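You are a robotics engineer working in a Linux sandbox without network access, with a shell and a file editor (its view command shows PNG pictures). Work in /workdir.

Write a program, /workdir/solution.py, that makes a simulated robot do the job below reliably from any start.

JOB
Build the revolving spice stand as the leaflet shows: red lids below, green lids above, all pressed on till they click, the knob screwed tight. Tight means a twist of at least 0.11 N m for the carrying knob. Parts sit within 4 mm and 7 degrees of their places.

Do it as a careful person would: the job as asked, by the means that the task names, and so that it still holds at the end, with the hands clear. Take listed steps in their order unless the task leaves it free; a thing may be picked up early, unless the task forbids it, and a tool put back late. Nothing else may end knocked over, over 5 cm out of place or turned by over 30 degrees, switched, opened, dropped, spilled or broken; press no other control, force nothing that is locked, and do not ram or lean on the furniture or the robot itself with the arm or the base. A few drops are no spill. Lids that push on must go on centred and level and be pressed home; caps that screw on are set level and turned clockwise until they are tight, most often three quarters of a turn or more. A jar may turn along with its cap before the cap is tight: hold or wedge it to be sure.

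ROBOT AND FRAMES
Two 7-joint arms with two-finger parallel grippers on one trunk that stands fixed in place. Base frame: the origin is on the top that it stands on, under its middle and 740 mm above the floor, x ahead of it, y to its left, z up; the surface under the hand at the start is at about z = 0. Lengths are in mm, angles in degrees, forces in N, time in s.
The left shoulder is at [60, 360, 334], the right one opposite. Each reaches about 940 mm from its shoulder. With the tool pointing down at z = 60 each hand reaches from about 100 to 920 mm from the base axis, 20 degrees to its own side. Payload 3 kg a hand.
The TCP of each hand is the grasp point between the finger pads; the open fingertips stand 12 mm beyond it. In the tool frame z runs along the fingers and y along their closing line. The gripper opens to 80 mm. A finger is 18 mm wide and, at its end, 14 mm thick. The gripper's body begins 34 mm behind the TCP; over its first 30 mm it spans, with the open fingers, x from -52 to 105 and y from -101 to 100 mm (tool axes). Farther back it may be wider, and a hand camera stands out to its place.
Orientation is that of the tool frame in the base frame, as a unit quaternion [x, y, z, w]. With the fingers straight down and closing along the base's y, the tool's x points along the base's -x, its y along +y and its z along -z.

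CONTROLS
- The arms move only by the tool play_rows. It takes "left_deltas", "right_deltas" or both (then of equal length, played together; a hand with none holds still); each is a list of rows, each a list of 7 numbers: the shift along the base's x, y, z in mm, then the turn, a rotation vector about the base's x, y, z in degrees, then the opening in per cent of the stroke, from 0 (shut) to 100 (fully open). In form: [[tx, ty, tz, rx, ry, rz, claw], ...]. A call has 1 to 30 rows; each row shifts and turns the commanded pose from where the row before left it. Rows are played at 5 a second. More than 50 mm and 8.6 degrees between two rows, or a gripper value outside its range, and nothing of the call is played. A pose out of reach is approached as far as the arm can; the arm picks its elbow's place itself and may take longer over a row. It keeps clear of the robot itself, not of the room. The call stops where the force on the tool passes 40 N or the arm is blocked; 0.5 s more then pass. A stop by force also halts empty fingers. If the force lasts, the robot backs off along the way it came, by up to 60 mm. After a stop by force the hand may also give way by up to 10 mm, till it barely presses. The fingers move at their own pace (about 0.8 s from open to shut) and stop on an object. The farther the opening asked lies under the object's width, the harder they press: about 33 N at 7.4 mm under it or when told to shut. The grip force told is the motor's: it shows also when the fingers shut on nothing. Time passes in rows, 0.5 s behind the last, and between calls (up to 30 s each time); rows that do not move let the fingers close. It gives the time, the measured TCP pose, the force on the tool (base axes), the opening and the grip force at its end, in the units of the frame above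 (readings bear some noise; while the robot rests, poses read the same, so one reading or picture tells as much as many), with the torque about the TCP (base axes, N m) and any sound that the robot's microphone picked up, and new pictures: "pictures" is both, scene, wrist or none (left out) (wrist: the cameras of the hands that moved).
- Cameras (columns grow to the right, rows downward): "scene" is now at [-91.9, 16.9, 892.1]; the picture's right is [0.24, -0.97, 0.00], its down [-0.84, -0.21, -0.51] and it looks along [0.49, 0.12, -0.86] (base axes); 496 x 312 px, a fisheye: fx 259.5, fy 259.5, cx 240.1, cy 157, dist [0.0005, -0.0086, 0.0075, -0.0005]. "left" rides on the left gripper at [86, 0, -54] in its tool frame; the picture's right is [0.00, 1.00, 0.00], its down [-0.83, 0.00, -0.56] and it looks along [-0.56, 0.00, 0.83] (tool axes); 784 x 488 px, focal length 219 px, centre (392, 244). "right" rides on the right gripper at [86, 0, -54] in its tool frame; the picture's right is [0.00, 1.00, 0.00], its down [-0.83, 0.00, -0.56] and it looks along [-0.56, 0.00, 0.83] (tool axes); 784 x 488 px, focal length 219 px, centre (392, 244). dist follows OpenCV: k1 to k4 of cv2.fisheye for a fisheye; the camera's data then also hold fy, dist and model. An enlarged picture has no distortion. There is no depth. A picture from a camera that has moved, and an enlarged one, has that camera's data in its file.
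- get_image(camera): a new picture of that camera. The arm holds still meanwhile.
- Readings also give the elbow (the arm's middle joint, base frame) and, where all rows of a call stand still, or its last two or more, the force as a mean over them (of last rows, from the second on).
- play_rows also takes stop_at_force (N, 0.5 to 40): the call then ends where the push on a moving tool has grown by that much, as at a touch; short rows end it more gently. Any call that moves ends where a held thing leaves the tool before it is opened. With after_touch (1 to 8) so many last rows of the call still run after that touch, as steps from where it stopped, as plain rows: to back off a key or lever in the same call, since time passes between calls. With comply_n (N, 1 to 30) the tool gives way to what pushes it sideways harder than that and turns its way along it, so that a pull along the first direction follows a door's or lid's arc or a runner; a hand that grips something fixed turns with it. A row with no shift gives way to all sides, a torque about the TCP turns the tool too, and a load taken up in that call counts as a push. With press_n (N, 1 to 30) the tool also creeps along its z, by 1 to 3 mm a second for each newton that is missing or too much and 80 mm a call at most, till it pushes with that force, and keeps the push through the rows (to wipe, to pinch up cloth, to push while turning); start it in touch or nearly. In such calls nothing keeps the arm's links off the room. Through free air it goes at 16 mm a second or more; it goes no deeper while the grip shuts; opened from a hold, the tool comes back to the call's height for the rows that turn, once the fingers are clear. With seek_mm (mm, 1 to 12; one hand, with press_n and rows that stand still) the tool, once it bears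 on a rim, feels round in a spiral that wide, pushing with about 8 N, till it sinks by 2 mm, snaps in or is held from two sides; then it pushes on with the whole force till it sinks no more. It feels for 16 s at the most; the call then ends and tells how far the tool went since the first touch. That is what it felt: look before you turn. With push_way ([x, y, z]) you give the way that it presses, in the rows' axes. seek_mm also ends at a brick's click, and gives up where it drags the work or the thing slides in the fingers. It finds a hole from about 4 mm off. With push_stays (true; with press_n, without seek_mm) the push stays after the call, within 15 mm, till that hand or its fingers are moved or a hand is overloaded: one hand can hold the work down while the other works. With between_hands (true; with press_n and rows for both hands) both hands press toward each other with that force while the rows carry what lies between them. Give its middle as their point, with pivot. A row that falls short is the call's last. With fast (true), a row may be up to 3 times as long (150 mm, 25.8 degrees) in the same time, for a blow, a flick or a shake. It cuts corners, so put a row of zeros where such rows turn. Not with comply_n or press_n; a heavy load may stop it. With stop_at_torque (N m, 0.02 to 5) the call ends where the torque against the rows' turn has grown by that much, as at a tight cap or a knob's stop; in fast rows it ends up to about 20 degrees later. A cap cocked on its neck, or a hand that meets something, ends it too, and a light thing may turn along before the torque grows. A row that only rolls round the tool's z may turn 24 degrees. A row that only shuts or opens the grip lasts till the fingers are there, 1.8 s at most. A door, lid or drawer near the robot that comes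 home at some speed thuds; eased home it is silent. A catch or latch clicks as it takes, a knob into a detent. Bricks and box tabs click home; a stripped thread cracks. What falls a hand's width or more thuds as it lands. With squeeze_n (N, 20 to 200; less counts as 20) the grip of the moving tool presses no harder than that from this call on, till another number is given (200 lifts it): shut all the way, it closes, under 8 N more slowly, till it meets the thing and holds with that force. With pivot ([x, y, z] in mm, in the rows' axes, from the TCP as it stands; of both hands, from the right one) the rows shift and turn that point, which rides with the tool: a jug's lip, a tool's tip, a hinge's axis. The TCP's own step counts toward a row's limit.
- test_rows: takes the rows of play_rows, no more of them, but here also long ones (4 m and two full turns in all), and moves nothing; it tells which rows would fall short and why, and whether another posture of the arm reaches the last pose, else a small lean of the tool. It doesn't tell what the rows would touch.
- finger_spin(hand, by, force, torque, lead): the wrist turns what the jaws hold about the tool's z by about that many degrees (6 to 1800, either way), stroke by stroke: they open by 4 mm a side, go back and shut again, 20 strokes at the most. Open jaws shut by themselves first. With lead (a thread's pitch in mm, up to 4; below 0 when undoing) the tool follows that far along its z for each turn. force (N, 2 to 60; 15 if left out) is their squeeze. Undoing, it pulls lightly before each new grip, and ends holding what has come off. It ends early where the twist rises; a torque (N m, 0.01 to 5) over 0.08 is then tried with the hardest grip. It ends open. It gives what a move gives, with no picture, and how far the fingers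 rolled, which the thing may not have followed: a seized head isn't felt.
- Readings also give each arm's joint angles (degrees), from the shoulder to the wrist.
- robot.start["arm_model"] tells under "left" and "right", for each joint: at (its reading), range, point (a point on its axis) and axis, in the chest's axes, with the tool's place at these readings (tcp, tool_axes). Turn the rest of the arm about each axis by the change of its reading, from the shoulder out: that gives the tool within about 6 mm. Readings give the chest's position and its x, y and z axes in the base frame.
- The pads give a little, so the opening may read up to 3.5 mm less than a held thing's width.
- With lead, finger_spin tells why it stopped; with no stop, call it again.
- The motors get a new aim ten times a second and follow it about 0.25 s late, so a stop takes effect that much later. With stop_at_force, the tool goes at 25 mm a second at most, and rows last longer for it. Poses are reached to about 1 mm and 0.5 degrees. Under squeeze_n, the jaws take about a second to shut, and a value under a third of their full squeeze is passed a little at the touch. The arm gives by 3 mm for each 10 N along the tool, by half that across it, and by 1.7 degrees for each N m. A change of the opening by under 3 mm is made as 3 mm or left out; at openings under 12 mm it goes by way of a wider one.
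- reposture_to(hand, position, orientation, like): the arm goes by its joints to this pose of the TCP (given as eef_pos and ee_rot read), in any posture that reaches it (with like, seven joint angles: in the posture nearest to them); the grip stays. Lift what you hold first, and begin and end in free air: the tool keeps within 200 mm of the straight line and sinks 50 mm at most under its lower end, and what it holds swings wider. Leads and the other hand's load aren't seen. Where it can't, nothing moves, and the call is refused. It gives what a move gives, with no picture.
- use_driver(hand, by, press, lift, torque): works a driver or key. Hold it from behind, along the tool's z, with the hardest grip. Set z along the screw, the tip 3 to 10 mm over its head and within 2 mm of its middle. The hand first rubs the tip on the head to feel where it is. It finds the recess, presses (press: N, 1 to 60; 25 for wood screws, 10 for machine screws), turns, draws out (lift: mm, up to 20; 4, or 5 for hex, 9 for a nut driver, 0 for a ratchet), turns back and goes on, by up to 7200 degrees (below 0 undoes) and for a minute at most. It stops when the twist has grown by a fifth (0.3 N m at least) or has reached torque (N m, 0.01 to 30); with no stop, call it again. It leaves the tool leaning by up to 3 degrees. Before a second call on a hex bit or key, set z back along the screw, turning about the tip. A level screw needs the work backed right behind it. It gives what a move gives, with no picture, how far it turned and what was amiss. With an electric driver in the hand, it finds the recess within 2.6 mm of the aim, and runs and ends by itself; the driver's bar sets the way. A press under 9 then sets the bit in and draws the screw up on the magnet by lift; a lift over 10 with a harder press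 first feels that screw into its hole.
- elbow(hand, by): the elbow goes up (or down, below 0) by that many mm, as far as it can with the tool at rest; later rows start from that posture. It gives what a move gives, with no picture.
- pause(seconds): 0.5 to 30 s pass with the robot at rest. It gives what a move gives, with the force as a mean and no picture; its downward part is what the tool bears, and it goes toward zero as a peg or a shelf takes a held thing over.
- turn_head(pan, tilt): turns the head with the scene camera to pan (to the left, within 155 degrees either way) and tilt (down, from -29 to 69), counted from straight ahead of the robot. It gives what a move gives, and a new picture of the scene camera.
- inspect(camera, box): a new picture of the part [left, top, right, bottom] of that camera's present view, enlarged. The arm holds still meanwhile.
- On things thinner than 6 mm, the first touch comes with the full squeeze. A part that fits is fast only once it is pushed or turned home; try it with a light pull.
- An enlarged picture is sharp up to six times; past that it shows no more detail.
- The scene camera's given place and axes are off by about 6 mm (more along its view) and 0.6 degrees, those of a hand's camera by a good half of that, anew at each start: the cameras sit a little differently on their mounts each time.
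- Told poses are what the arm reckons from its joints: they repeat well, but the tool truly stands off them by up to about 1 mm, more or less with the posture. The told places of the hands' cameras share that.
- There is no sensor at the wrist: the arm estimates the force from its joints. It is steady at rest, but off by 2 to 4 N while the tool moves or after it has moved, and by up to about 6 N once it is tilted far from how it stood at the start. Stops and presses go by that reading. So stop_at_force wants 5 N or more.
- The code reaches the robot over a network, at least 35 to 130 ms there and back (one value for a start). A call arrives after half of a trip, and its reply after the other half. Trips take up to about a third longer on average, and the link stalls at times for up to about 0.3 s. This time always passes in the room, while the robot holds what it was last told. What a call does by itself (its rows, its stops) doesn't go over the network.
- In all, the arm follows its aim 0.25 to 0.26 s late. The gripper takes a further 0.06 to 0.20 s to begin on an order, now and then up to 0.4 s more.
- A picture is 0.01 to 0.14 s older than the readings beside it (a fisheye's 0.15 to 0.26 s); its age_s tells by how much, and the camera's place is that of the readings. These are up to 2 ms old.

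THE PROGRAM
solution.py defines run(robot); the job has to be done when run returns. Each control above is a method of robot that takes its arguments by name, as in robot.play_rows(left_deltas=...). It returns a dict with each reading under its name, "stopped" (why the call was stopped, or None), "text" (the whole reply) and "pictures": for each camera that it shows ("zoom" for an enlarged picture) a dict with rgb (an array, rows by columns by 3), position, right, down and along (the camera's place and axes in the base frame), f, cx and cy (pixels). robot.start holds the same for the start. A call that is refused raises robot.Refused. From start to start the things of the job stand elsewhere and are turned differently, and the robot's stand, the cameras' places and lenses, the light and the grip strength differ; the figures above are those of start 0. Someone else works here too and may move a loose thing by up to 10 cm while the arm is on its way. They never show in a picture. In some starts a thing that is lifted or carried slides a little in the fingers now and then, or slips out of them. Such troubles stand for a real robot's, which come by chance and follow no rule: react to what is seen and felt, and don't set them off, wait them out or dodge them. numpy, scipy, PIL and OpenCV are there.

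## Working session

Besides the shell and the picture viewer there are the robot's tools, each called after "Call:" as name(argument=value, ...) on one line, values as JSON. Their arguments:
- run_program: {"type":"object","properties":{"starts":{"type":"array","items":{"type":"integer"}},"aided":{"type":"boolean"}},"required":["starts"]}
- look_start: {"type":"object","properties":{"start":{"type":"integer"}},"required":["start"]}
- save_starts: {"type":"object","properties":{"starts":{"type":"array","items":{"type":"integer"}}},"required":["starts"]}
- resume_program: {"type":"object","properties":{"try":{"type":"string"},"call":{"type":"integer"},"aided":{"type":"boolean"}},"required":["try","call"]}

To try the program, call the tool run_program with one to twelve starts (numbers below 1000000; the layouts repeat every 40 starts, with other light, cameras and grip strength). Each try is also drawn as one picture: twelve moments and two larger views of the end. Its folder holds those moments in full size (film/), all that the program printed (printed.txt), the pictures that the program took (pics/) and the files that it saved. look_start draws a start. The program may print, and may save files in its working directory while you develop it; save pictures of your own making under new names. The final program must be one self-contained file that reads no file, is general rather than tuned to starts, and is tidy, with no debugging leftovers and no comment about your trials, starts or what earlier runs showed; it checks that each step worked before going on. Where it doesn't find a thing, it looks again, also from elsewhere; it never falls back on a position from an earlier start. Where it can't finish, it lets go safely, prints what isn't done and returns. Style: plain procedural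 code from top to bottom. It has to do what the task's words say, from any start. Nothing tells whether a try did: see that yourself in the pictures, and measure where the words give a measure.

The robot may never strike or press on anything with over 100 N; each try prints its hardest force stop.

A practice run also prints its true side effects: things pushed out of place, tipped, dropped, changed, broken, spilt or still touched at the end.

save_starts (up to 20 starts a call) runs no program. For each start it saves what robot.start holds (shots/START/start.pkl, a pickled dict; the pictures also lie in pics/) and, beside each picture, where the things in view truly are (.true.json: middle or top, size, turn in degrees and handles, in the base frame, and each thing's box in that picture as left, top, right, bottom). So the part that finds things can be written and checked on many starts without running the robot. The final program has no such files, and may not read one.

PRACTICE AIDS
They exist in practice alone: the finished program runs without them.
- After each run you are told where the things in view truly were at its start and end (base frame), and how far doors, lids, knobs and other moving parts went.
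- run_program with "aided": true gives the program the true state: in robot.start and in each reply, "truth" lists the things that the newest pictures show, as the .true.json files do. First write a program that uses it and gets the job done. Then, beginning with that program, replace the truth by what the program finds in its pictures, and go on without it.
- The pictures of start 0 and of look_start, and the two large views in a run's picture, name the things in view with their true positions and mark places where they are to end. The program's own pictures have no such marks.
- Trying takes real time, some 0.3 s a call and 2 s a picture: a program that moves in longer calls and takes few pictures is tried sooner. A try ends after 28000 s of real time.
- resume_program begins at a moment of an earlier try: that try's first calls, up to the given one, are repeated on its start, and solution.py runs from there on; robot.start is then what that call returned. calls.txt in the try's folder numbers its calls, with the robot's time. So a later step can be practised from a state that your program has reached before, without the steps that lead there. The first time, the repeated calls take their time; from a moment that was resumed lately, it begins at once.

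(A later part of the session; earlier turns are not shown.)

```bash
cd /workdir && cat src/30_room.py src/40_vision.py
```

```text
# ---------------------------------------------------------- keeping clear

# The hand as rounded boxes in the tool frame: middle, half sizes, corner radius about z.
HAND = np.array([[0, 0, -49, 20, 103, 15, 8], [0, 0, -82, 27, 104, 18, 15],
                 [-41, 0, -64, 11, 18, 22, 0], [95, 0, -66, 21, 17, 21, 0],
                 [54, 0, -84, 26, 9, 12, 0], [0, 0, -180, 44, 44, 80, 44],
                 [0, -62, -140, 30, 30, 24, 22], [0, 75, -118, 12, 32, 14, 8]], float)
CORNERS = np.array([[x, y, z] for x in (-1, 1) for y in (-1, 1) for z in (-1, 1)], float)


def column(radius, low, high, x=0.0, y=0.0):
    """Points on the side and the ends of an upright cylinder."""
    def ring(r, z):
        return level(np.linspace(0, 360, int(0.8 * r) + 4, endpoint=False)) * r + [x, y, z]
    side = [ring(radius, z) for z in np.linspace(low, high, int((high - low) / 11) + 2)]
    ends = [ring(r, z) for r in np.arange(0, radius - 4, 10) for z in (low, high)]
    return np.concatenate(side + ends)


def points_of(part):
    return part['p'] + np.concatenate([column(*piece) for piece in PIECES[part['kind']]]) @ part['R'].T


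def standing(without=None):
    return [part for part in state['loose'] + state['built'] if part is not without]


def obstacles(without=None):
    """Points on everything that stands on the table, the robot's own feet included."""
    own = [column(72, 0, 400, 60, y) for y in (360, -360)] + [column(48, 0, 500, -5, 0)]
    return np.concatenate([state['furniture']] + own + [points_of(part) for part in standing(without)])


def box_gap(points, boxes):
    """Least distance from the points to rounded boxes, below zero inside one."""
    least, points = 30.0, np.ascontiguousarray(points.T)
    for box in boxes:
        d = abs(points - box[:3, None]) - box[3:6, None]
        x, y, z = d[:, (d < 30).all(0)]
        x, y = x + box[6], y + box[6]
        side = np.hypot(np.maximum(x, 0), np.maximum(y, 0)) + np.minimum(np.maximum(x, y), 0) - box[6]
        gaps = np.hypot(np.maximum(side, 0), np.maximum(z, 0)) + np.minimum(np.maximum(side, z), 0)
        least = gaps.min(initial=least)
    return least


def wall_gap(points):
    back, right, left = state['walls']
    return min(back - points[:, 0].max(), points[:, 1].min() - right, left - points[:, 1].max())


def hand_gap(p, R, gap, cloud, load=None):
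    """Clearance of the hand, opened by gap, and of its load."""
    cloud = cloud[(abs(cloud[:, 0] - p[0]) < 300) & (abs(cloud[:, 1] - p[1]) < 300) & (cloud[:, 2] > p[2] - 130)]
    fingers = [[0, s * (gap / 2 + y), z, 10, wide, 11.5, 3]
               for s in (1, -1) for y, z, wide in ((7.5, 0.5, 7.5), (15, -22.5, 13.5))]
    corners = p + (HAND[:, None, :3] + HAND[:, None, 3:6] * CORNERS).reshape(-1, 3) @ R.T
    least = min(box_gap((cloud - p) @ R, np.vstack([HAND, fingers])), wall_gap(corners), corners[:, 2].min())
    if load is not None:
        r, half = RADIUS[load['kind']], HEIGHT[load['kind']] / 2
        inside = ((cloud - p) @ R - load['p']) @ load['R']
        least = min(least, box_gap(inside, np.array([[0, 0, half, r, r, half, r]])))
    return least


def arm_gap(hand, q, cloud):
    """Clearance of the wrist and forearm."""
    p, R, elbow, wrist = forward(hand, q)
    axle = np.cross(R[:, 2], unit(p - 207 * R[:, 2] - wrist))
    balls = [(wrist, 70), (wrist + 65 * axle, 58), (wrist - 65 * axle, 58)]
    balls += [(wrist + f * (elbow - wrist), 72) for f in (0.25, 0.5)]
    cloud = cloud[(cloud[:, 2] > min(c[2] for c, _ in balls) - 120) & (abs(cloud[:, 1] - shoulder(hand)[1]) + abs(cloud[:, 0] - 60) > 110)]
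    return min(min(np.linalg.norm(cloud - c, axis=1).min(initial=200), wall_gap(c[None]), c[2]) - r for c, r in balls)


def sweep(hand, q0, q1):
    """Joint sets on the way from q0 to q1, a row apart."""
    for n in range(max(1, int(abs(q1 - q0).max() / 12)), 200):
        way = [q0 + (q1 - q0) * i / n for i in range(n + 1)]
        poses = [forward(hand, q) for q in way]
        if all(np.linalg.norm(a[0] - b[0]) < 44 and np.trace(a[1] @ b[1].T) > 1 + 2 * np.cos(np.radians(7.2))
               for a, b in zip(poses, poses[1:])):
            break
    return way[1:]


def raised(hand, p, R, height, pull):
    """A posture over p at that height, pulled toward the open table and drawn in or out as the arm needs."""
    p = p + pull * unit(([420, 220 * SIDE[hand], 0] - p) * [1, 1, 0])
    outward = unit((p - shoulder(hand)) * [1, 1, 0])
    for shift in (0, 30, -30, 60, -60, 100, -100):
        q = posture(hand, np.array([p[0], p[1], max(p[2], height)]) + shift * outward, R)
        if q is not None:
            return q
    return None


def route(hand, p, R, q):
    """The lowest way to a pose that stays clear of everything, or None."""
    cloud, load = obstacles(), state['load'][hand]
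    here, q0 = state['aim'][hand], joints(hand)
    gap = max(opening(hand), state['gap'][hand])

    def room(q):
        return min(hand_gap(*forward(hand, q)[:2], gap, cloud, load), arm_gap(hand, q, cloud))

    wanted = min(20, room(q0) - 2, room(q) - 2)
    for pulls, height in product(((0, 0), (150, 0), (0, 150), (150, 150)), (0, 150, 210, 270, 330, 400, 480)):
        stops = [raised(hand, *end, height, pull) for end, pull in zip((here, (p, R)), pulls)
                 if end[0][2] < height - 10 or pull]
        stops = [q0] + [s for s in stops if s is not None] + [q]
        way = [step for a, b in zip(stops, stops[1:]) for step in sweep(hand, a, b)]
        if all(room(step) >= wanted for step in way[:-1:3] + way[1:-1:3] + way[2:-1:3]):
            poses = [forward(hand, step)[:2] for step in way[:-1]]
            return [c for a, b in zip([here] + poses, poses + [(p, R)]) for c in between(a, b, 49, 8.3)]
    return None


def travel(hand, p, R, then=(), q=None):
    """Goes round all obstacles to a pose, if the poses in then can follow. Tells whether it did."""
    q = posture(hand, p, R) if q is None else q
    way = None if q is None else route(hand, p, R, q)
    if way is None or not in_reach(hand, way + list(then)):
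        return False
    play(hand, way)
    if abs(joints(hand) - q).max() > 8:
        reposture(hand, p, R, q)
    return True


def park(hand):
    """Folds an arm up, out of the other one's way."""
    if abs(joints(hand) - PARKED)[[1, 3, 5]].max() < 8:
        return
    p, R = forward(hand, PARKED)[:2]
    if not travel(hand, p, R, q=PARKED):
        rise(hand, max(0, 330 - pose(hand)[0][2]), may_stop=True)
        reposture(hand, p, R, PARKED)


# ------------------------------------------------------------------ seeing

MOUNT = np.array([86.0, 0.0, -54.0])
MOUNT_AXES = np.array([[0, -0.827, -0.562], [1, 0, 0], [0, -0.562, 0.827]])
ON_TABLE = (30, 30, 0.3, 0.02, 0.02, 30)
IN_HAND = (4, 0.7, 5, 1, 4, 3)
ON_STAND = (30, 30, 1, 0.5, 0.5, 30)
UNBOUND = (30, 30, 10, 2, 2, 30)


def corrected(hand, picture):
    """A picture with its camera's place put right and its colours as logarithms."""
    axes = np.stack([picture[k] for k in ('right', 'down', 'along')], 1)
    fix = state['camera fix'][hand]
    return {'eye': picture['position'] + axes @ fix[:3], 'axes': axes @ turned(fix[3:]),
            'f': picture['f'], 'middle': np.array([picture['cx'], picture['cy']]) - 0.5,
            'log': np.log(picture['rgb'].astype(np.float32) + 8)}


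def project(picture, points):
    d = (points - picture['eye']) @ picture['axes']
    return picture['middle'] + picture['f'] * d[..., :2] / np.maximum(d[..., 2:], 1)


def sample(image, pixels):
    """Image values at the pixels; not a number outside it."""
    pixels = pixels.astype(np.float32)
    return cv2.remap(image, pixels[..., 0], pixels[..., 1], cv2.INTER_LINEAR, borderValue=(np.nan,) * 4)


def look(hand, points, margin):
    """An enlarged picture of these points and what lies within margin of them."""
    p, R = pose(hand)
    fix = state['camera fix'][hand]
    axes = R @ MOUNT_AXES
    wide = {'eye': p + R @ MOUNT + axes @ fix[:3], 'axes': axes, 'f': state['focal'][hand],
            'middle': np.array([392.0, 244.0])}
    pixels = project(wide, (points[::3, None] + margin * 0.7 * CORNERS).reshape(-1, 3))
    low = np.clip(pixels.min(0), 0, [740, 450])
    high = np.clip(pixels.max(0), low + [40, 30], [784, 488])
    box = [int(v) for v in (*low, *high)]
    return corrected(hand, call('inspect', camera=hand, box=box)['pictures']['zoom'])


def screens(hand, part):
    """What may hide a part from a hand's camera, as (p, R, cylinders)."""
    p, R = pose(hand)
    fingers = [(r, low, high, 0, s * (opening(hand) / 2 + y))
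               for s in (1, -1) for r, low, high, y in ((12, -12, 13, 7), (16, -36, -12, 15))]
    others = [other for other in state['loose'] + state['built'] + [carried(hand)]
              if other is not None and apart(other['p'], part['p']) < 200
              and not (other['kind'] == part['kind'] and np.linalg.norm(other['p'] - part['p']) < 20)
              and not (part['kind'] == 'rod' and other['kind'] == 'foot')]
    return [(p, R, fingers)] + [(other['p'], other['R'], PIECES[other['kind']]) for other in others]


def hidden(eye, points, screens):
    """Which of the points lie behind a screen."""
    behind = np.zeros(len(points), bool)
    for p, R, cylinders in screens:
        ray = (points - eye) @ R
        last = 1 - 3 / np.linalg.norm(ray, axis=1)
        for radius, low, high, x, y in cylinders:
            start = (eye - p) @ R - [x, y, 0]
            enter, leave = np.sort(np.clip(([[low], [high]] - start[2]) / (ray[:, 2] + 1e-9), 0, last), 0)
            nearest = np.clip(-(ray[:, :2] @ start[:2]) / (np.square(ray[:, :2]).sum(1) + 1e-9), enter, leave)
            behind |= (leave > enter) & (np.linalg.norm(start[:2] + nearest[:, None] * ray[:, :2], axis=1) < radius)
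    return behind


def circle(radius, middle, angles, sign=1):
    """Edge points with their tangents; the brighter side lies inside for sign 1."""
    return np.hstack([radius * level(angles) + middle, sign * level(angles + 90)])


def edges(kind, eye):
    """Points and tangents of the edges that a part shows to an eye in its own frame."""
    if kind == 'rod':
        return np.concatenate([circle(r, z * UP, np.arange(0, 360, 6.0)) for r, z in PROFILE[kind][1:3]])
    profile = np.array(PROFILE[kind], float)
    run = unit(np.diff(profile, axis=0))
    toward = bearing(eye)
    facing = profile[:-1, 0] * run[:, 1] + run[:, 0] * (eye[2] - profile[:-1, 1])
    seen = np.degrees(np.arccos(np.clip(facing / np.maximum(run[:, 1] * np.hypot(*eye[:2]), 1e-6), -1, 1)))
    spacing = np.clip(RADIUS[kind] / 20, 0.3, 2)
    found = []
    for j, (r, z) in enumerate(profile[:-1]):
        if run[j, 1] > 0.99 and 0 < seen[j] < 180:
            z_along = np.arange(z + 1, profile[j + 1, 1] - 0.5, spacing * 1.5)[:, None]
            for s in (1, -1):
                found.append(np.hstack([r * level(toward + s * seen[j]) + UP * z_along, s * UP + 0 * z_along]))
        convex = j and run[j - 1, 0] * run[j, 1] > run[j - 1, 1] * run[j, 0]
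        if convex:
            angles = np.arange(-180, 180, np.degrees(spacing / r))
            below, above = abs(angles) < seen[j - 1], abs(angles) < seen[j]
            if kind in ('spacer', 'jar') and j == 2:
                below, above = below & False, above & (abs(angles) < 115) if kind == 'jar' else above
            found.append(circle(r, z * UP, toward + angles[above & ~below]))
            found.append(circle(r, z * UP, toward + angles[below & ~above], -1))
    if kind in ('carousel', 'spacer'):
        found.append(circle(BORE, HEIGHT[kind] * UP, np.arange(0, 360, 12.0), -1))
    if kind == 'jar':
        found += [circle(17.45, 68 * UP, np.arange(0, 360, 3.0)), circle(15.9, 68 * UP, np.arange(0, 360, 3.0), -1),
                  circle(18.4, 58 * UP, toward + np.arange(-80, 80, 3.0), -1)]
    if kind == 'carousel':
        found.append(circle(HUB, 30 * UP, np.arange(0, 360, 6.0)))
        for place in CUPS + CUP_RIM * UP:
            found.append(circle(CUP_OUTSIDE, place, np.arange(0, 360, 6.0)))
            found.append(circle(CUP_INSIDE, place, np.arange(3, 360, 6.0), -1))
    return np.concatenate(found)


def outline(picture, kind, p, R):
    """A part's edge points, their pixels, and the image directions toward the darker side."""
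    found = edges(kind, (picture['eye'] - p) @ R)
    own = [(r - 1, low, high - 0.5, x, y) for r, low, high, x, y in PIECES[kind][1:] if kind == 'carousel']
    in_view = ~hidden(picture['eye'], p + found[:, :3] @ R.T, picture['screens'] + [(p, R, own)])
    found = found[in_view] if in_view.sum() > 20 else found
    points = p + found[:, :3] @ R.T
    pixels = project(picture, points)
    along = unit(project(picture, points + 0.1 * found[:, 3:] @ R.T) - pixels)
    return points, pixels, np.stack([-along[:, 1], along[:, 0]], 1)


def slopes(picture, kind, blur):
    """How steeply the part's tint changes across and down the picture, as the height of a step."""
    tint = cv2.GaussianBlur(picture['log'] @ np.float32(TINT[kind]), (0, 0), blur)
    return np.dstack(np.gradient(tint)[::-1]) * np.float32(2.5 * blur)


def step_at(slope, kind, pixels, normals):
    fall = -np.nan_to_num((sample(slope, pixels) * normals).sum(-1))
    return abs(fall) if kind == 'rod' else fall


def swung(part, angles, axis=UP, pivot=None):
    """The part, turned by each of the angles about an axis."""
    pivot = part['p'] if pivot is None else pivot
    return [(pivot + T @ (part['p'] - pivot), T @ part['R']) for T in (turned(angle * axis) for angle in angles)]


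def fit(picture, part, freedom, search, guesses=None, frame=np.eye(3)):
    """Fits a part's edges to a picture. Gives the part as seen, with the share of edges that match.

    It is first sought within search of each guess (p, R), then fitted finely;
    freedom tells how readily it is shifted and turned along the axes of frame.
    """
    kind = part['kind']
    scale = picture['f'] / np.linalg.norm(part['p'] + part['R'][:, 2] * HEIGHT[kind] * 0.8 - picture['eye'])
    pitch = np.clip(search / 10, 0.2, 1.0)
    slope = slopes(picture, kind, max(1.0, 0.6 * pitch * scale))
    line = np.arange(-search, search + 0.01, pitch)
    across = np.argsort(freedom[:3], kind='stable')[1:]
    shifts = np.stack(np.meshgrid(line, line), -1).reshape(-1, 2) @ frame[:, across].T
    best = -np.inf
    for p_try, R_try in guesses or [(part['p'], part['R'])]:
        points, _, normals = outline(picture, kind, p_try, R_try)
        some = slice(None, None, len(points) // 150 + 1)
        steps = step_at(slope, kind, project(picture, points[some] + shifts[:, None]), normals[some])
        score = np.tanh(steps / 0.12).mean(1)
        if score.max() > best:
            best, p, R = score.max(), p_try + shifts[score.argmax()], R_try

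    slope = slopes(picture, kind, max(1.0, 0.2 * scale))
    p0, R0 = p, R
    for reach in (0.4, 0.3, 0.3) if kind == 'rod' else (2.0, 1.5, 1.0, 0.7, 0.7):
        points, pixels, normals = outline(picture, kind, p, R)
        offsets = np.linspace(-1, 1, 25) * max(reach * scale, 2.0)
        steps = step_at(slope, kind, pixels[:, None] + normals[:, None] * offsets[:, None], normals[:, None])
        peak = (steps * np.exp(-np.linspace(-1, 1, 25) ** 2))[:, 1:-1].argmax(1) + 1
        before, top, after = (steps[np.arange(len(peak)), peak + i] for i in (-1, 0, 1))
        between_samples = np.clip(0.5 * (after - before) / np.maximum(2 * top - before - after, 1e-6), -1, 1)
        miss = (offsets[peak] + between_samples * (offsets[1] - offsets[0])) / scale
        strength = np.clip(top / 0.06 - 0.3, 0, 1) * (top >= np.maximum(before, after) * 0.98)
        pull = np.stack([((project(picture, points + 0.1 * e) - pixels) * normals).sum(1) for e in np.eye(3)], 1)
        pull /= 0.1 * scale
        J = np.hstack([pull @ frame, np.radians(np.cross(points - p, pull) @ frame)])
        done = np.concatenate([(p - p0) @ frame, turn_of(R @ R0.T) @ frame])
        prior, move = np.diag(1 / np.square(freedom)), np.zeros(6)
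        for _ in range(4):
            weight = strength / (1 + ((miss - J @ move) / (0.25 * reach)) ** 2) * 2000 / len(miss)
            move = np.linalg.solve(J.T @ (J * weight[:, None]) + prior, J.T @ (weight * miss) - prior @ done)
        p, R = p + frame @ move[:3], turned(frame @ move[3:]) @ R
    inside = ~np.isnan(sample(slope, pixels[None])[0, :, 0])
    match = (strength * (abs(miss - J @ move) < max(0.55 * reach, 0.8 / scale))).sum() / max(inside.sum(), 0.6 * len(miss))
    return {**part, 'p': p, 'R': R, 'match': match}


def inspect_part(hand, part, freedom=ON_TABLE, search=10.0, guesses=None, frame=np.eye(3)):
    outside = np.concatenate([column(*piece) for piece in PIECES[part['kind']] if piece[0] > 4 or part['kind'] == 'rod'])
    picture = look(hand, part['p'] + outside @ part['R'].T, search + 3)
    picture['screens'] = screens(hand, part)
    return {**fit(picture, part, freedom, search, guesses, frame), 'picture': picture}


def calibrate(hand):
    """Finds how the camera really sits on the hand, from several views of one carousel."""
    carousel = min((part for part in state['loose'] if part['kind'] == 'carousel'),
                   key=lambda part: abs(apart(part['p'], shoulder(hand)) - 480) + part['p'][0] / 2)
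    marks = np.vstack([CUPS + CUP_RIM * UP, 30 * UP])
    heading = bearing(carousel['p'] - shoulder(hand))
    views = []
    for yaw, side in ((70, 60), (0, -70), (-70, 60), (-140, -60), (-35, 0), (35, 0)):
        R = pointing(heading + SIDE[hand] * yaw)
        for height in (170, 230, 300):
            p = carousel['p'] + R @ [20, side, -height] - [30, 0, 0]
            if len(views) < 4 and hand_gap(p, R, STROKE, obstacles()) > 15 and travel(hand, p, R):
                seen = inspect_part(hand, carousel, UNBOUND, 14, swung(carousel, (-3, 0, 3) if views else range(0, 90, 3)))
                if seen['match'] > 0.4:
                    carousel['R'] = about(2, bearing(seen['R'][:, 0]))
                    eye, axes = seen['picture']['eye'], seen['picture']['axes']
                    views.append((eye, axes, (seen['p'] + marks @ seen['R'].T - eye) @ axes))
                break

    def misses(x):
        true = [x[6], x[7], 0] + marks @ about(2, x[8]).T
        apart_from_true = [eye + (x[:3] + local @ turned(x[3:6]).T) @ axes.T - true for eye, axes, local in views]
        return np.concatenate([np.ravel(apart_from_true), x[:3] * 0.15, x[3:6] * 1.5])

    if len(views) < 3:
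        raise Failed(f'the {hand} camera did not see a carousel well enough')
    result = least_squares(misses, [0, 0, 0, 0, 0, 0, *carousel['p'][:2], bearing(carousel['R'][:, 0])])
    if abs(result.fun[:-6]).max() > 2:
        raise Failed(f'the views of the {hand} camera do not agree')
    state['camera fix'][hand] = state['camera fix'][hand] + result.x[:6]
    carousel.update(p=np.array([*result.x[6:8], 0]), R=about(2, result.x[8]))
    return result
```

```bash
cd /workdir && cat src/50_survey.py src/60_handling.py
```

```text
# ------------------------------------------------------ surveying the table

CELL = 3.0
GRID = np.stack(np.meshgrid(np.arange(0, 900, CELL), np.arange(-801, 801, CELL), [0.0], indexing='ij'), -1)[:, :, 0]
VIEWPOINTS = ((330, 440, 30), (590, 440, 12), (600, 260, 12), (600, 70, 12), (310, 90, 30))


def shades(picture):
    """Redness, lightness and blueness against the table's; not a number where the hand is in view."""
    log = cv2.GaussianBlur(picture['log'], (0, 0), 0.7)
    v, u = np.indices(log.shape[:2])
    u = abs(u - 392)
    log[(v > 395) | ((v > 285) & (u > 55 + 0.3 * (v - 285)) & (u < 135 + 1.1 * (v - 285)))] = np.nan
    table = GRID[50:190:3, 90:445:3]
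    log = log - np.nanmedian(sample(log, project(picture, table)), axis=(0, 1))
    return np.dstack([log[..., 0] - log[..., 1], log.mean(2), log[..., 2] - log[..., 0]])


def top_views(pictures, height):
    """What each picture shows over every cell at one height, steepest view first."""
    views, slants = [], []
    for picture in pictures:
        view = sample(picture['shades'], project(picture, GRID + height * UP))
        slant = np.linalg.norm((GRID - picture['eye'])[..., :2], axis=2) / picture['eye'][2]
        view[slant > 1.3] = np.nan
        views.append(view)
        slants.append(np.where(np.isnan(view[..., 0]), 9, slant))
    return np.take_along_axis(np.array(views), np.argsort(slants, axis=0)[:5, ..., None], 0)


def agreed(evidence):
    """The lower median of the views, where there are any."""
    count = (~np.isnan(evidence)).sum(0, keepdims=True)
    return np.nan_to_num(np.take_along_axis(np.sort(evidence, 0), np.maximum(count - 1, 0) // 2, 0)[0])


def ramp(value, zero, one):
    return np.clip((value - zero) / (one - zero), 0, 1)


def disc_mean(image, outer, inner=-1.0):
    n = int(outer / CELL) + 1
    r = CELL * np.hypot(*np.mgrid[-n:n + 1, -n:n + 1])
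    kernel = ((r <= outer) & (r > inner)).astype(np.float32)
    return cv2.filter2D(image.astype(np.float32), -1, kernel / kernel.sum())


def near(p, radius):
    return np.hypot(GRID[..., 0] - p[0], GRID[..., 1] - p[1]) < radius


def lying(yaw, kind):
    """Rotation of a part that lies on its side with its top toward yaw."""
    return about(2, yaw) @ about(1, 85.9 if kind == 'knob' else 90)


def read_table(pictures):
    """Finds the loose parts, the walls, and the furniture that stands behind the parts."""
    for picture in pictures:
        picture['shades'] = shades(picture)
    low, middle, high = (top_views(pictures, z) for z in (8, 32, 69))
    red, light, blue = np.moveaxis(low, -1, 0)
    odd = np.maximum(ramp(red, 0.06, 0.14), np.maximum(ramp(blue, 0.05, 0.15), ramp(-red, 0.06, 0.14)))
    bare = ndimage.binary_opening(ndimage.median_filter(np.nan_to_num(odd, nan=1).min(0), 3) < 0.5, iterations=2)
    labels = ndimage.label(bare)[0]
    bare = labels == np.bincount(labels[bare]).argmax()
    sides = GRID[0, bare[50:170].mean(0) > 0.5, 1]
    back = GRID[bare.sum(1) > 25, 0, 0].max()
    walls = back, sides.min(), sides.max() + 40
    free = (GRID[..., 0] < back) & (GRID[..., 1] > sides.min() + 15) & (GRID[..., 1] < sides.max() - 10)
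    free &= ~(near((45, 360), 100) | near((45, -360), 100) | near((0, 0), 65))

    dark = agreed(ramp(blue, 0.12, 0.24) * ramp(-light, 0.05, 0.3))
    signs = {
        'foot': (agreed(ramp(blue, 0.12, 0.24) * ramp(-light, -0.2, 0.1)), 64),
        'carousel': (agreed(ramp(blue, 0.04, 0.12) * ramp(light, 0.0, 0.25)), 78),
        'red lid': (agreed(ramp(red, 0.25, 0.5)), 20),
        'green lid': (agreed(ramp(-red, 0.15, 0.35)), 20),
        'knob': (dark, 13),
        'spacer': (agreed(ramp(high[..., 1], 0.3, 0.7) * ramp(high[..., 2], 0.03, 0.1)), 11),
        'jar': (agreed(ramp(middle[..., 2], 0.03, 0.16) * ramp(middle[..., 1], -0.4, -0.15)), 20),
    }
    parts = []
    for kind, (sign, radius) in signs.items():
        crowded = disc_mean(~bare, radius + 22, radius + 12)
        score = disc_mean(sign, radius) - 0.4 * disc_mean(sign, radius + 14, radius + 7) - np.maximum(crowded - 0.4, 0)
        for _ in range(COUNT[kind] - sum(part['kind'] == kind for part in state['built'] if kind != 'foot')):
            cell = np.unravel_index(np.where(free, score, 0).argmax(), score.shape)
            if not free[cell] or score[cell] < 0.25:
                break
            part = {'kind': kind, 'p': GRID[cell].copy(), 'R': np.eye(3), 'score': score[cell]}
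            taken = near(part['p'], RADIUS[kind] + 20)
            if kind == 'foot' and len(state['built']) > 1:
                taken = near(part['p'], 100)
            if kind == 'knob':
                labels = ndimage.label((sign > 0.4) & near(part['p'], 80) & free)[0]
                blob = labels == labels[cell]
                spread, axes = np.linalg.eigh(np.cov(GRID[blob][:, :2].T))
                if spread[1] > 3 * spread[0]:
                    part['R'] = lying(bearing(axes[:, 1]), kind)
                    part['p'] = GRID[blob].mean(0) + 14.5 * UP - part['R'][:, 2] * HEIGHT[kind] / 2
                taken = ndimage.binary_dilation(blob, iterations=6)
            free &= ~taken
            parts.append(part)

    blocked = ndimage.binary_opening(~bare & free & (GRID[..., 0] > 520), np.ones((15, 15)))
    heights = np.zeros(blocked.shape)
    labels, count = ndimage.label(blocked)
    for i in range(1, count + 1):
        piece = labels == i
        if (agreed(red)[piece] > 0.1).mean() > 0.4:
            heights[piece] = 125
        else:
            front = np.percentile(GRID[piece, 0], 0.5)
            heights[piece] = np.clip(15 + 1.9 * (GRID[piece, 0] - front), 0, 275)
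    heights = ndimage.maximum_filter(heights, 3)[::3, ::3]
    solid = heights[..., None] > np.arange(0, 300, 12)
    i, j, k = np.nonzero(solid & ~ndimage.binary_erosion(solid, border_value=1))
    return parts, walls, GRID[3 * i, 3 * j] + 12 * (k[:, None] + 0.5) * UP


def survey():
    """Looks the whole table over from above with both hands."""
    pictures = []
    offset = 25 * level(120.0 * state['surveys']) * (state['surveys'] > 0)
    state['surveys'] += 1
    for hand in SIDE:
        park(OTHER[hand])
        for x, y, tilt in VIEWPOINTS:
            if travel(hand, np.array([x, y * SIDE[hand], 370.0]) + offset, pointing(0, tilt)):
                pictures.append(corrected(hand, call('get_image', camera=hand)['pictures'][hand]))
    parts, state['walls'], state['furniture'] = read_table(pictures)
    state['loose'] = parts




# ------------------------------------------------------ taking and carrying

TILTS = (0, 15, -15, 30, -30)
SLANTS = (45, 52, 59, 40)


def is_lying(part):
    return lean(part['R'][:, 2]) > 45


def grip_at(x, z, yaw, tilt, width, play=8.0, back=0.0):
    """The tool's pose in a part's frame, the width that it grips, and how much wider it opens on each side."""
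    R = pointing(yaw, tilt)
    return {'p': [x, 0, z] - back * R[:, 2], 'R': R, 'tilt': tilt, 'width': width, 'play': play}


def grips(part, low_on_rod=False):
    """The ways to hold a part, the better ones first."""
    kind = part['kind']
    if is_lying(part):
        z, width = {'knob': (65, 31.5), 'jar': (40, 44), 'spacer': (50, 24)}[kind]
        return [grip_at(0, z, 0, -tilt, width, back=1.5) for tilt in SLANTS]
    if kind == 'carousel' and low_on_rod:
        return [grip_at(CUP_CIRCLE, 17.3 + abs(tilt) / 8, yaw, tilt, 2 * CUP_OUTSIDE, 4)
                for tilt in TILTS[:3] for yaw in (180 + 35, 180 - 35)]
    if kind == 'carousel':
        return [grip_at(0, 24, 45, tilt, 2 * HUB, 5) for tilt in TILTS]
    if kind.endswith('lid'):
        return [grip_at(0, 13.5 + abs(tilt) / 10, 0, tilt, 45.6) for tilt in TILTS]
    z, width = {'knob': (69, 31.5), 'jar': (44, 44), 'spacer': (67, 24)}[kind]
    return [grip_at(0, z, 0, tilt, width) for tilt in TILTS]


def alike(part):
    """The turns about its axis that leave a part as good as it was."""
    if part['kind'] == 'carousel' and part.get('tier') != 0:
        return range(0, 360, 90)
    return range(0, 360, 180 if is_lying(part) else 15)


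def clear_height(part):
    """How far over its place a part is held while the hand looks."""
    if 'tier' not in part:
        return 75.0
    if part['kind'] in ('carousel', 'spacer'):
        return ROD_TOP + 30 - part['p'][2]
    return 85.0 if part['kind'] == 'jar' else 60.0


def stances(hand, part, grip, cloud):
    """The tool poses that hold a part in its place and can be reached from above, the best first."""
    found = []
    gap, over = grip['width'] + 2 * grip['play'], clear_height(part)
    close_by = cloud[(abs(cloud - part['p'])[:, :2] < 260).all(1)]
    for turn in alike(part):
        frame = part['R'] @ about(2, turn)
        p, R = part['p'] + frame @ grip['p'], frame @ grip['R']
        top = p + over * UP
        if part['kind'] == 'spacer' and 'tier' in part:
            p[2] = ROD_TOP - 29
        ends = [posture(hand, end, R) for end in (p, top)] if R[2, 2] < -0.4 else [None]
        if any(q is None for q in ends) or abs(ends[0] - ends[1]).max() > 70:
            continue
        room = 20
        for at in np.linspace(p, top, int(over / 30) + 2):
            room = min(room, hand_gap(at, R, gap, close_by)) if room > 2 else room
        if room > 2:
            room = min(room, *(arm_gap(hand, q, cloud) - 3 for q in ends))
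        if room > 2:
            spare = min(np.minimum(q - JOINT_RANGE[:, 0], JOINT_RANGE[:, 1] - q).min() for q in ends)
            merit = 4 * np.log(room) + 0.15 * min(spare, 30) - 0.01 * abs(ends[0][6] + 45)
            found.append({'p': p, 'R': R, 'over': top, 'merit': merit})
    return sorted(found, key=lambda stance: -stance['merit'])


def best_plan(parts, goal):
    """The best way to bring one of the parts to a goal with one hand, or None."""
    best = {'merit': -np.inf}
    everything, puts = obstacles(), {}
    for rank in range(6):
        for part in parts:
            for grip in grips(part, goal.get('tier') == 0)[rank:rank + 1]:
                for hand in SIDE:
                    key = hand, rank, is_lying(part)
                    if key not in puts:
                        puts[key] = stances(hand, goal, grip, everything)
                    merit = puts[key][0]['merit'] - 0.25 * abs(grip['tilt']) if puts[key] else -np.inf
                    takes = stances(hand, part, grip, obstacles(part)) if merit + 15.5 > best['merit'] else []
                    if takes and merit + takes[0]['merit'] > best['merit']:
                        best = {'hand': hand, 'part': part, 'grip': grip, 'merit': merit + takes[0]['merit']}
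        if best['merit'] > 21 and rank % 2 == 0:
            break
    return best if 'hand' in best else None


def hover(hand, part, grip, cloud):
    """Goes over a part's place, turned so that the hand can come down there."""
    for stance in stances(hand, part, grip, cloud)[:6]:
        if travel(hand, stance['over'], stance['R'], [(stance['p'], stance['R'])]):
            return stance
    raise Failed(f"the {hand} hand finds no way to the {part['kind']}")


def locate(hand, part):
    """Fits a loose part anew from where the hand is."""
    guesses = swung(part, range(-45, 45, 3) if part['kind'] == 'carousel' else [0])
    if is_lying(part):
        middle = part['p'] + part['R'][:, 2] * HEIGHT[part['kind']] / 2
        guesses = swung(part, [end + angle for end in (0, 180) for angle in range(-9, 10, 3)], pivot=middle)
    seen = inspect_part(hand, part, ON_TABLE, 12, guesses)
    if seen['match'] < 0.45:
        raise Failed(f"the {part['kind']} is not where it was")
    part.update(p=seen['p'], R=seen['R'] if len(guesses) > 1 else part['R'])


def lower(hand, by, force=7.0, step=5.0):
    """Goes down until it has gone that far or touches. Tells whether it touched."""
    return bool(rise(hand, -by, step, may_stop=True, stop_at_force=force)['stopped'])


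def pick(hand, part, grip):
    """Grips a part and lifts it."""
    park(OTHER[hand])
    state['gap'][hand] = grip['width'] + 2 * grip['play']
    for _ in range(3):
        stance = hover(hand, part, grip, obstacles(part))
        locate(hand, part)
        takes = [take for take in stances(hand, part, grip, obstacles(part))
                 if np.linalg.norm(turn_of(take['R'] @ stance['R'].T)) < 12]
        if takes:
            break
    else:
        raise Failed(f"there is no room to grip the {part['kind']}")
    glide(hand, takes[0]['p'] + 45 * UP, takes[0]['R'])
    if lower(hand, 45, 9, 15):
        raise Failed(f"the fingers met something at the {part['kind']}")
    jaws(hand, 0)
    if not -5 < opening(hand) - grip['width'] < 2:
        raise Failed(f"the fingers did not close on the {part['kind']}")
    state['loose'] = [other for other in state['loose'] if other is not part]
    take_up(hand, part)
    rise(hand, 75, 20)


def check_load(hand):
    """Looks how the part really sits in the fingers."""
    p, R = pose(hand)
    load = carried(hand)
    seen = inspect_part(hand, load, IN_HAND, 3, frame=R)
    if seen['match'] < 0.6:
        again = inspect_part(hand, load, IN_HAND, 10, swung(load, range(-24, 25, 2), R[:, 1], p + 3 * R[:, 2]), R)
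        seen = max(seen, again, key=lambda seen: seen['match'])
    if seen['match'] < 0.3:
        raise Failed(f"the {load['kind']} does not sit in the fingers as it should")
    take_up(hand, seen)


def line_up(hand, p, axis=UP, step=20.0):
    """Sets the held part's axis and brings the middle of its underside to p."""
    load, R = state['load'][hand], state['aim'][hand][1]
    R = turned(np.degrees(np.cross(R @ load['R'][:, 2], axis))) @ R
    glide(hand, p - R @ load['p'], R, step)


def let_go(hand, grip, by=75.0):
    """Opens the fingers and draws the hand up."""
    state['load'][hand] = None
    jaws(hand, grip['width'] + 2 * grip['play'])
    rise(hand, by, 20)
```

```bash
cd /workdir && cat src/70_steps.py src/80_begin.py dev/e8.py dev/dbg.py dev/S.py dev/tr.sh dev/show.py
```

```text
# -------------------------------------------------------- building the stand

def place_of(kind, tier, cup=None):
    """Where a part belongs on the stand as that stands now."""
    R = about(2, state['yaw'][tier])
    p = state['axis'] + (SEAT[kind] + TIER * tier) * UP + (0 if cup is None else R @ CUPS[cup])
    return {'kind': kind, 'tier': tier, 'cup': cup, 'p': p, 'R': R}


def rearrange():
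    for part in state['built']:
        part.update(place_of(part['kind'], part['tier'], part['cup']))


def sight_stand(hand):
    """Fits the stand anew by its highest carousel, or by its foot. Gives that as seen."""
    part = [part for part in state['built'] if part['kind'] in ('foot', 'carousel')][-1]
    bare = part['kind'] == 'foot'
    seen = inspect_part(hand, part, ON_TABLE if bare else ON_STAND, 8, swung(part, [0] if bare else range(-42, 45, 3)))
    if seen['match'] < 0.3:
        raise Failed('the stand is not where it was')
    state['axis'] = seen['p'] * [1, 1, 0]
    if not bare:
        state['yaw'][part['tier']] = bearing(seen['R'][:, 0])
    rearrange()
    return seen


def sight_rod(hand):
    """Shifts the hand until its camera is over the rod, and gives the rod's axis."""
    p, R = state['aim'][hand]
    shift = (state['axis'] - p - R @ [72, 0, -54]) * [1, 1, 0]
    if not travel(hand, p + shift + 10 * UP, R):
        return state['axis']
    seen = inspect_part(hand, {'kind': 'rod', 'p': state['axis'], 'R': np.eye(3)}, (3, 3, 0.3, 0.001, 0.001, 0.001), 3)
    travel(hand, p, R)
    return seen['p'] * [1, 1, 0] if seen['match'] > 0.5 else state['axis']


def lag(hand):
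    return pose(hand)[0][2] - state['aim'][hand][0][2]


def thread(hand, axis, goal, depth):
    for height in np.arange(ROD_TOP - 8, depth - 1, -20).tolist() + [depth]:
        touched = lower(hand, carried(hand)['p'][2] - height, 9)
        check_load(hand)
        c = carried(hand)
        log('THREAD', c['p'] - axis, c['R'][:2, 2] * 57.3, touched, pose(hand)[0] - state['aim'][hand][0])
        if touched:
            break


def fetch(goal):
    """Brings a part of the goal's kind over the goal. Gives the hand and its grip."""
    plan = best_plan([part for part in state['loose'] if part['kind'] == goal['kind']], goal)
    if plan is None:
        raise Failed(f"no {goal['kind']} is in reach")
    hand, grip = plan['hand'], plan['grip']
    log('PLAN', goal['kind'], goal.get('cup'), hand, plan['part']['p'], grip['tilt'], plan['merit'])
    pick(hand, plan['part'], grip)
    check_load(hand)
    hover(hand, goal, grip, obstacles())
    check_load(hand)
    return hand, grip


def mount_lower_carousel(fetched=None):
    goal = place_of('carousel', 0)
    hand, grip = fetched or fetch(goal)
    sight_stand(hand)
    axis = sight_rod(hand)
    check_load(hand)
    inward = unit((pose(hand)[0] - carried(hand)['p']) * [1, 1, 0])
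    line_up(hand, axis + 0.5 * inward + (ROD_TOP + 4) * UP, unit(UP - 0.008 * inward))
    thread(hand, axis, goal, 19)
    state['yaw'][0] = bearing(carried(hand)['R'][:, 0])
    let_go(hand, grip, 165)
    state['built'].append(place_of('carousel', 0))
    sight_stand(hand)


def seat_jar(tier, cup):
    hand, grip = fetch(place_of('jar', tier, cup))
    sight_stand(hand)
    goal = place_of('jar', tier, cup)
    line_up(hand, goal['p'] + 84 * UP)
    rise(hand, -64, 16)
    touched = lower(hand, 22, 6)
    log('JAR', carried(hand)['p'] - goal['p'], touched, lag(hand))
    let_go(hand, grip)
    state['built'].append(goal)
    sight_stand(hand)
    inspect_part(hand, goal, ON_STAND, 4)


def press_lid(tier, cup):
    kind = ('red lid', 'green lid')[tier]
    hand, grip = fetch(place_of(kind, tier, cup))
    sight_stand(hand)
    jar = inspect_part(hand, place_of('jar', tier, cup), ON_STAND, 3)
    goal = place_of(kind, tier, cup)
    line_up(hand, jar['p'] + 73 * UP)
    for force in (6, 12, 20, 28):
        touched = lower(hand, 20, force)
        log('LID', carried(hand)['p'] - goal['p'], touched, lag(hand))
        if 'snap' in state['now']['text']:
            break
    let_go(hand, grip)
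    state['built'].append(goal)
    sight_stand(hand)
    inspect_part(hand, goal, UNBOUND, 4)


def slide_on(kind, tier):
    goal = place_of(kind, tier)
    hand, grip = fetch(goal)
    sight_stand(hand)
    axis = sight_rod(hand)
    check_load(hand)
    line_up(hand, axis + (ROD_TOP + 4) * UP)
    thread(hand, axis, goal, ROD_TOP - 29 - grip['p'][2] if kind == 'spacer' else goal['p'][2] - 1)
    if kind == 'carousel':
        state['yaw'][tier] = bearing(carried(hand)['R'][:, 0])
    let_go(hand, grip)
    state['built'].append(place_of(kind, tier))
    sight_stand(hand)
    inspect_part(hand, place_of(kind, tier), UNBOUND, 4)


def free_spots(part):
    """Places on the table with room all round, the handiest first."""
    cloud = obstacles(part)
    spots = GRID[50:215:8, 60:475:8].reshape(-1, 3)
    room = cKDTree(cloud[:, :2]).query(spots[:, :2])[0]
    merit = np.minimum(room, 110) - 0.1 * np.linalg.norm(spots - state['axis'], axis=1)
    chosen = []
    for i in np.argsort(-merit):
        if room[i] > RADIUS[part['kind']] + 25 and len(chosen) < 12 and all(apart(spots[i], c) > 70 for c in chosen):
            chosen.append(spots[i])
    return chosen


def set_aside(part):
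    """Stands a part upright on a free spot."""
    for spot in free_spots(part):
        goal = {'kind': part['kind'], 'p': spot, 'R': np.eye(3)}
        plan = best_plan([part], goal)
        if plan:
            break
    else:
        raise Failed(f"the {part['kind']} is out of reach")
    hand, grip = plan['hand'], plan['grip']
    log('PLAN aside', goal['kind'], spot, hand, plan['part']['p'], grip['tilt'], plan['merit'])
    pick(hand, part, grip)
    check_load(hand)
    hover(hand, goal, grip, obstacles())
    check_load(hand)
    line_up(hand, spot + 12 * UP)
    touched = lower(hand, 14, 6)
    log('ASIDE', carried(hand)['p'] - goal['p'], touched, lag(hand))
    let_go(hand, grip)
    state['loose'].append(goal)
    locate(hand, goal)
# --------------------------------------------------------------- the whole

def begin(robot):
    state.update(robot=robot, now=dict(robot.start), loose=[], built=[], surveys=0,
                 furniture=np.zeros((0, 3)), walls=(900, -700, 800))
    state['aim'] = {hand: pose(hand) for hand in SIDE}
    state['gap'] = {hand: STROKE for hand in SIDE}
    state['load'] = {hand: None for hand in SIDE}
    state['focal'] = {hand: robot.start['pictures'][hand]['f'] for hand in SIDE}
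    state['camera fix'] = {hand: np.zeros(6) for hand in SIDE}
    for hand in SIDE:
        glide(hand, pose(hand)[0] * [1, 1, 0] + [-30, 0, 370])


def run(robot):
    load_state(robot,BLOB)
    for cup in range(4): press_lid(0,cup)
    save_state('red')
    slide_on('spacer',0); save_state('spacer')
    state['yaw'][1]=state['yaw'][0]
    slide_on('carousel',1); save_state('c2')
    for cup in range(4): seat_jar(1,cup)
    save_state('jars2')
    for cup in range(4): press_lid(1,cup)
    save_state('green')
    set_aside([p for p in state['loose'] if p['kind']=='knob'][0]); save_state('stood')
# ---- development only
import pickle as _pk, time as _tm, os as _os
np.set_printoptions(linewidth=220,suppress=True,precision=2)
_n={'call':0,'fit':0}
def log(*a):
    with open('trace.txt','a') as f: print('[%d t=%.0f]'%(_n['call'],state['now'].get('t',0) if 'now' in state else 0),*a,file=f)
_call=call
def call(control,**k):
    _n['call']+=1
    try: r=_call(control,**k)
    except Exception as e:
        log('REFUSED',control,e); raise
    extra=[l for l in r['text'].split('\n') if not l.startswith(('left_','right_','chest','head','t:','every row','left joints','right joints')) and 'times; it has' not in l and l.strip()]
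    opts={a:b for a,b in k.items() if not a.endswith('deltas') and a not in('like','orientation','position','box','camera','hand')}
    h=k.get('hand') or ('left' if 'left_deltas' in k else 'right')
    if control not in('inspect','get_image') and (extra or opts or r.get('stopped')):
        log(control,h,opts,'p',r.get(h+'_eef_pos'),'F',r.get(h+'_ft_force'),'T',r.get(h+'_ft_torque'),'open',r.get(h+'_opening'),'|',' / '.join(extra)[:420])
    return r
_fit=fit
def fit(picture,part,freedom,search,turns=None,frame=np.eye(3)):
    s=_fit(picture,part,freedom,search,turns,frame); _n['fit']+=1
    im=np.clip((np.exp(picture['log'])-8),0,255); im=np.clip(im*(130/im.mean()),0,255).astype(np.uint8)[...,::-1].copy()
    for u,v in outline(picture,part['kind'],s['p'],s['R'])[1][::2]:
        if abs(u)<3000 and abs(v)<3000: cv2.circle(im,(int(u*16),int(v*16)),16,(255,0,255),-1,cv2.LINE_AA,4)
    im=im[::-1,::-1].copy(); cv2.putText(im,'%d %s %.2f'%(_n['fit'],part['kind'],s['match']),(5,25),0,.8,(0,255,255),2)
    cv2.imwrite('fit_%03d.jpg'%_n['fit'],im,[1,85])
    _pk.dump(({**picture,'log':None,'rgb':cv2.imencode('.png',np.rint(np.exp(picture['log'])-8).astype(np.uint8))[1]},{k:v for k,v in part.items() if k in('kind','p','R')},freedom,search,turns,frame),open('fit_%03d.pkl'%_n['fit'],'wb'))
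    log('fit',_n['fit'],part['kind'],'match %.2f'%s['match'],'p',s['p'],'moved',(s['p']-part['p'])@frame,'turn',turn_of(s['R']@part['R'].T)@frame)
    return s
_read=read_table
def read_table(pictures,*a):
    _pk.dump(([{**p,'log':None,'rgb':cv2.imencode('.png',np.rint(np.exp(p['log'])-8).astype(np.uint8))[1]} for p in pictures],[{k:v for k,v in b.items() if k in('kind','p','R')} for b in state['built']]),open('survey_%d.pkl'%state['surveys'],'wb'))
    r=_read(pictures,*a)
    log('survey',len(pictures),'walls',np.array(r[1]),'; '.join('%s %d %d%s %.2f'%(p['kind'],*p['p'][:2],'L' if p['R'][2,2]<.7 else '',p['score']) for p in r[0]))
    return r
def save_state(name):
    keep={k:v for k,v in state.items() if k not in('robot','now','views')}
    keep['_now']={k:v for k,v in state['now'].items() if k.startswith(('left_','right_'))}
    for p in keep['loose']+keep['built']+[l for l in keep['load'].values() if l]: p.pop('picture',None)
    _pk.dump((keep,_n),open(name+'.pkl','wb')); log('SAVED',name)
def load_state(robot,blob):
    import base64,zlib
    keep,n=_pk.loads(zlib.decompress(base64.b64decode(blob))); keep.pop('_now',0); state.update(keep,robot=robot,now=dict(robot.start)); _n.update(n)
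def _failed(self,*a):
    Exception.__init__(self,*a); log('FAILED',*a); save_state('failed_%d'%_n['call'])
Failed.__init__=_failed
"""offline access to src"""
import glob,pickle,sys,types
sys.path.insert(0,'/workdir/dev')
exec(''.join(open(f).read() for f in sorted(glob.glob('/workdir/src/*.py'))))
from u import sheet
from PIL import Image
np.set_printoptions(linewidth=220,suppress=True,precision=2)
def unpic(p):
    rgb=cv2.imdecode(p['rgb'],1); return {**p,'rgb':rgb,'log':np.log(rgb.astype(np.float32)+8)}
def rundir(run): return run if run.startswith('/') else '/workdir/runs/'+run
def loadfit(run,i):
    pic,part,freedom,search,turns,frame=pickle.load(open(rundir(run)+'/fit_%03d.pkl'%i,'rb'))[:6]
    return unpic(pic),part,freedom,search,turns,frame
def overlay(pic,px,text=''):
    im=pic['rgb'].astype(float); im=np.clip(im*130/im.mean(),0,255).astype(np.uint8).copy()
    for u,v in px:
        if abs(u)<3000 and abs(v)<3000: cv2.circle(im,(int(u*16),int(v*16)),14,(255,0,255),-1,cv2.LINE_AA,4)
    im=im[::-1,::-1].copy(); cv2.putText(im,text,(5,25),0,.8,(255,255,0),2); return im
def old(p): return {'rgb':p['rgb'],'position':p['eye'],'right':p['axes'][:,0],'down':p['axes'][:,1],'along':p['axes'][:,2],'f':p['f'],'cx':p['middle'][0]+.5,'cy':p['middle'][1]+.5}
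def loadstate(path):
    keep,n=pickle.load(open(glob.glob('/workdir/runs/'+path)[0],'rb')); state.clear(); state.update(keep); state['now']=keep.get('_now',{})
def set_hand(hand,q):
    p,R=forward(hand,q)[:2]; state['aim'][hand]=(p,R)
    state['now'].update({hand+'_eef_pos':p,hand+'_ee_rot':Rotation.from_matrix(R).as_quat(),hand+'_joint angles':q,hand+'_opening':45})
#!/bin/bash
# tr.sh run [pattern]
cd /workdir/runs; d=$(ls -d $1*| head -1); tail -4 $d/printed.txt; grep -v "stop_at_force': [0-9]*}.*| $" $d/trace.txt | sed 's/the force on the tool changed by as much as was asked; the commanded pose.*got/TOUCH/; s/play_rows //; s/ moved / mv /' | grep -E "${2:-.}" | cut -c1-${W:-220}
#!/usr/bin/env python3
"""show.py run [fit numbers | pics names] -> tmp/a.png"""
import sys,glob; sys.path.insert(0,'/workdir/dev')
from u import *
d=glob.glob('/workdir/runs/'+sys.argv[1]+'*')[0]; ims=[]
for a in sys.argv[2:]:
    if ':' in a and a[0].isdigit(): f=[d+'/fit_%03d.jpg'%i for i in range(int(a.split(':')[0]),int(a.split(':')[1])+1)]
    elif a.isdigit(): f=[d+'/fit_%03d.jpg'%int(a)]
    elif '/' in a: f=sorted(glob.glob('/workdir/runs/'+a))
    else: f=sorted(glob.glob(d+'/pics/*'+a+'*.png'))
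    for x in f:
        im=np.array(Image.open(x).convert('RGB'))
        if x.endswith(('left.png','right.png')): im=im[::-1,::-1]
        ims.append(cv2.resize(im,(784,488)))
n=len(ims); c=1 if n==1 else 2 if n<=4 else 3 if n<=9 else 4
sheet(ims,c,'a.png',min(1,1500/(784*c)))
```

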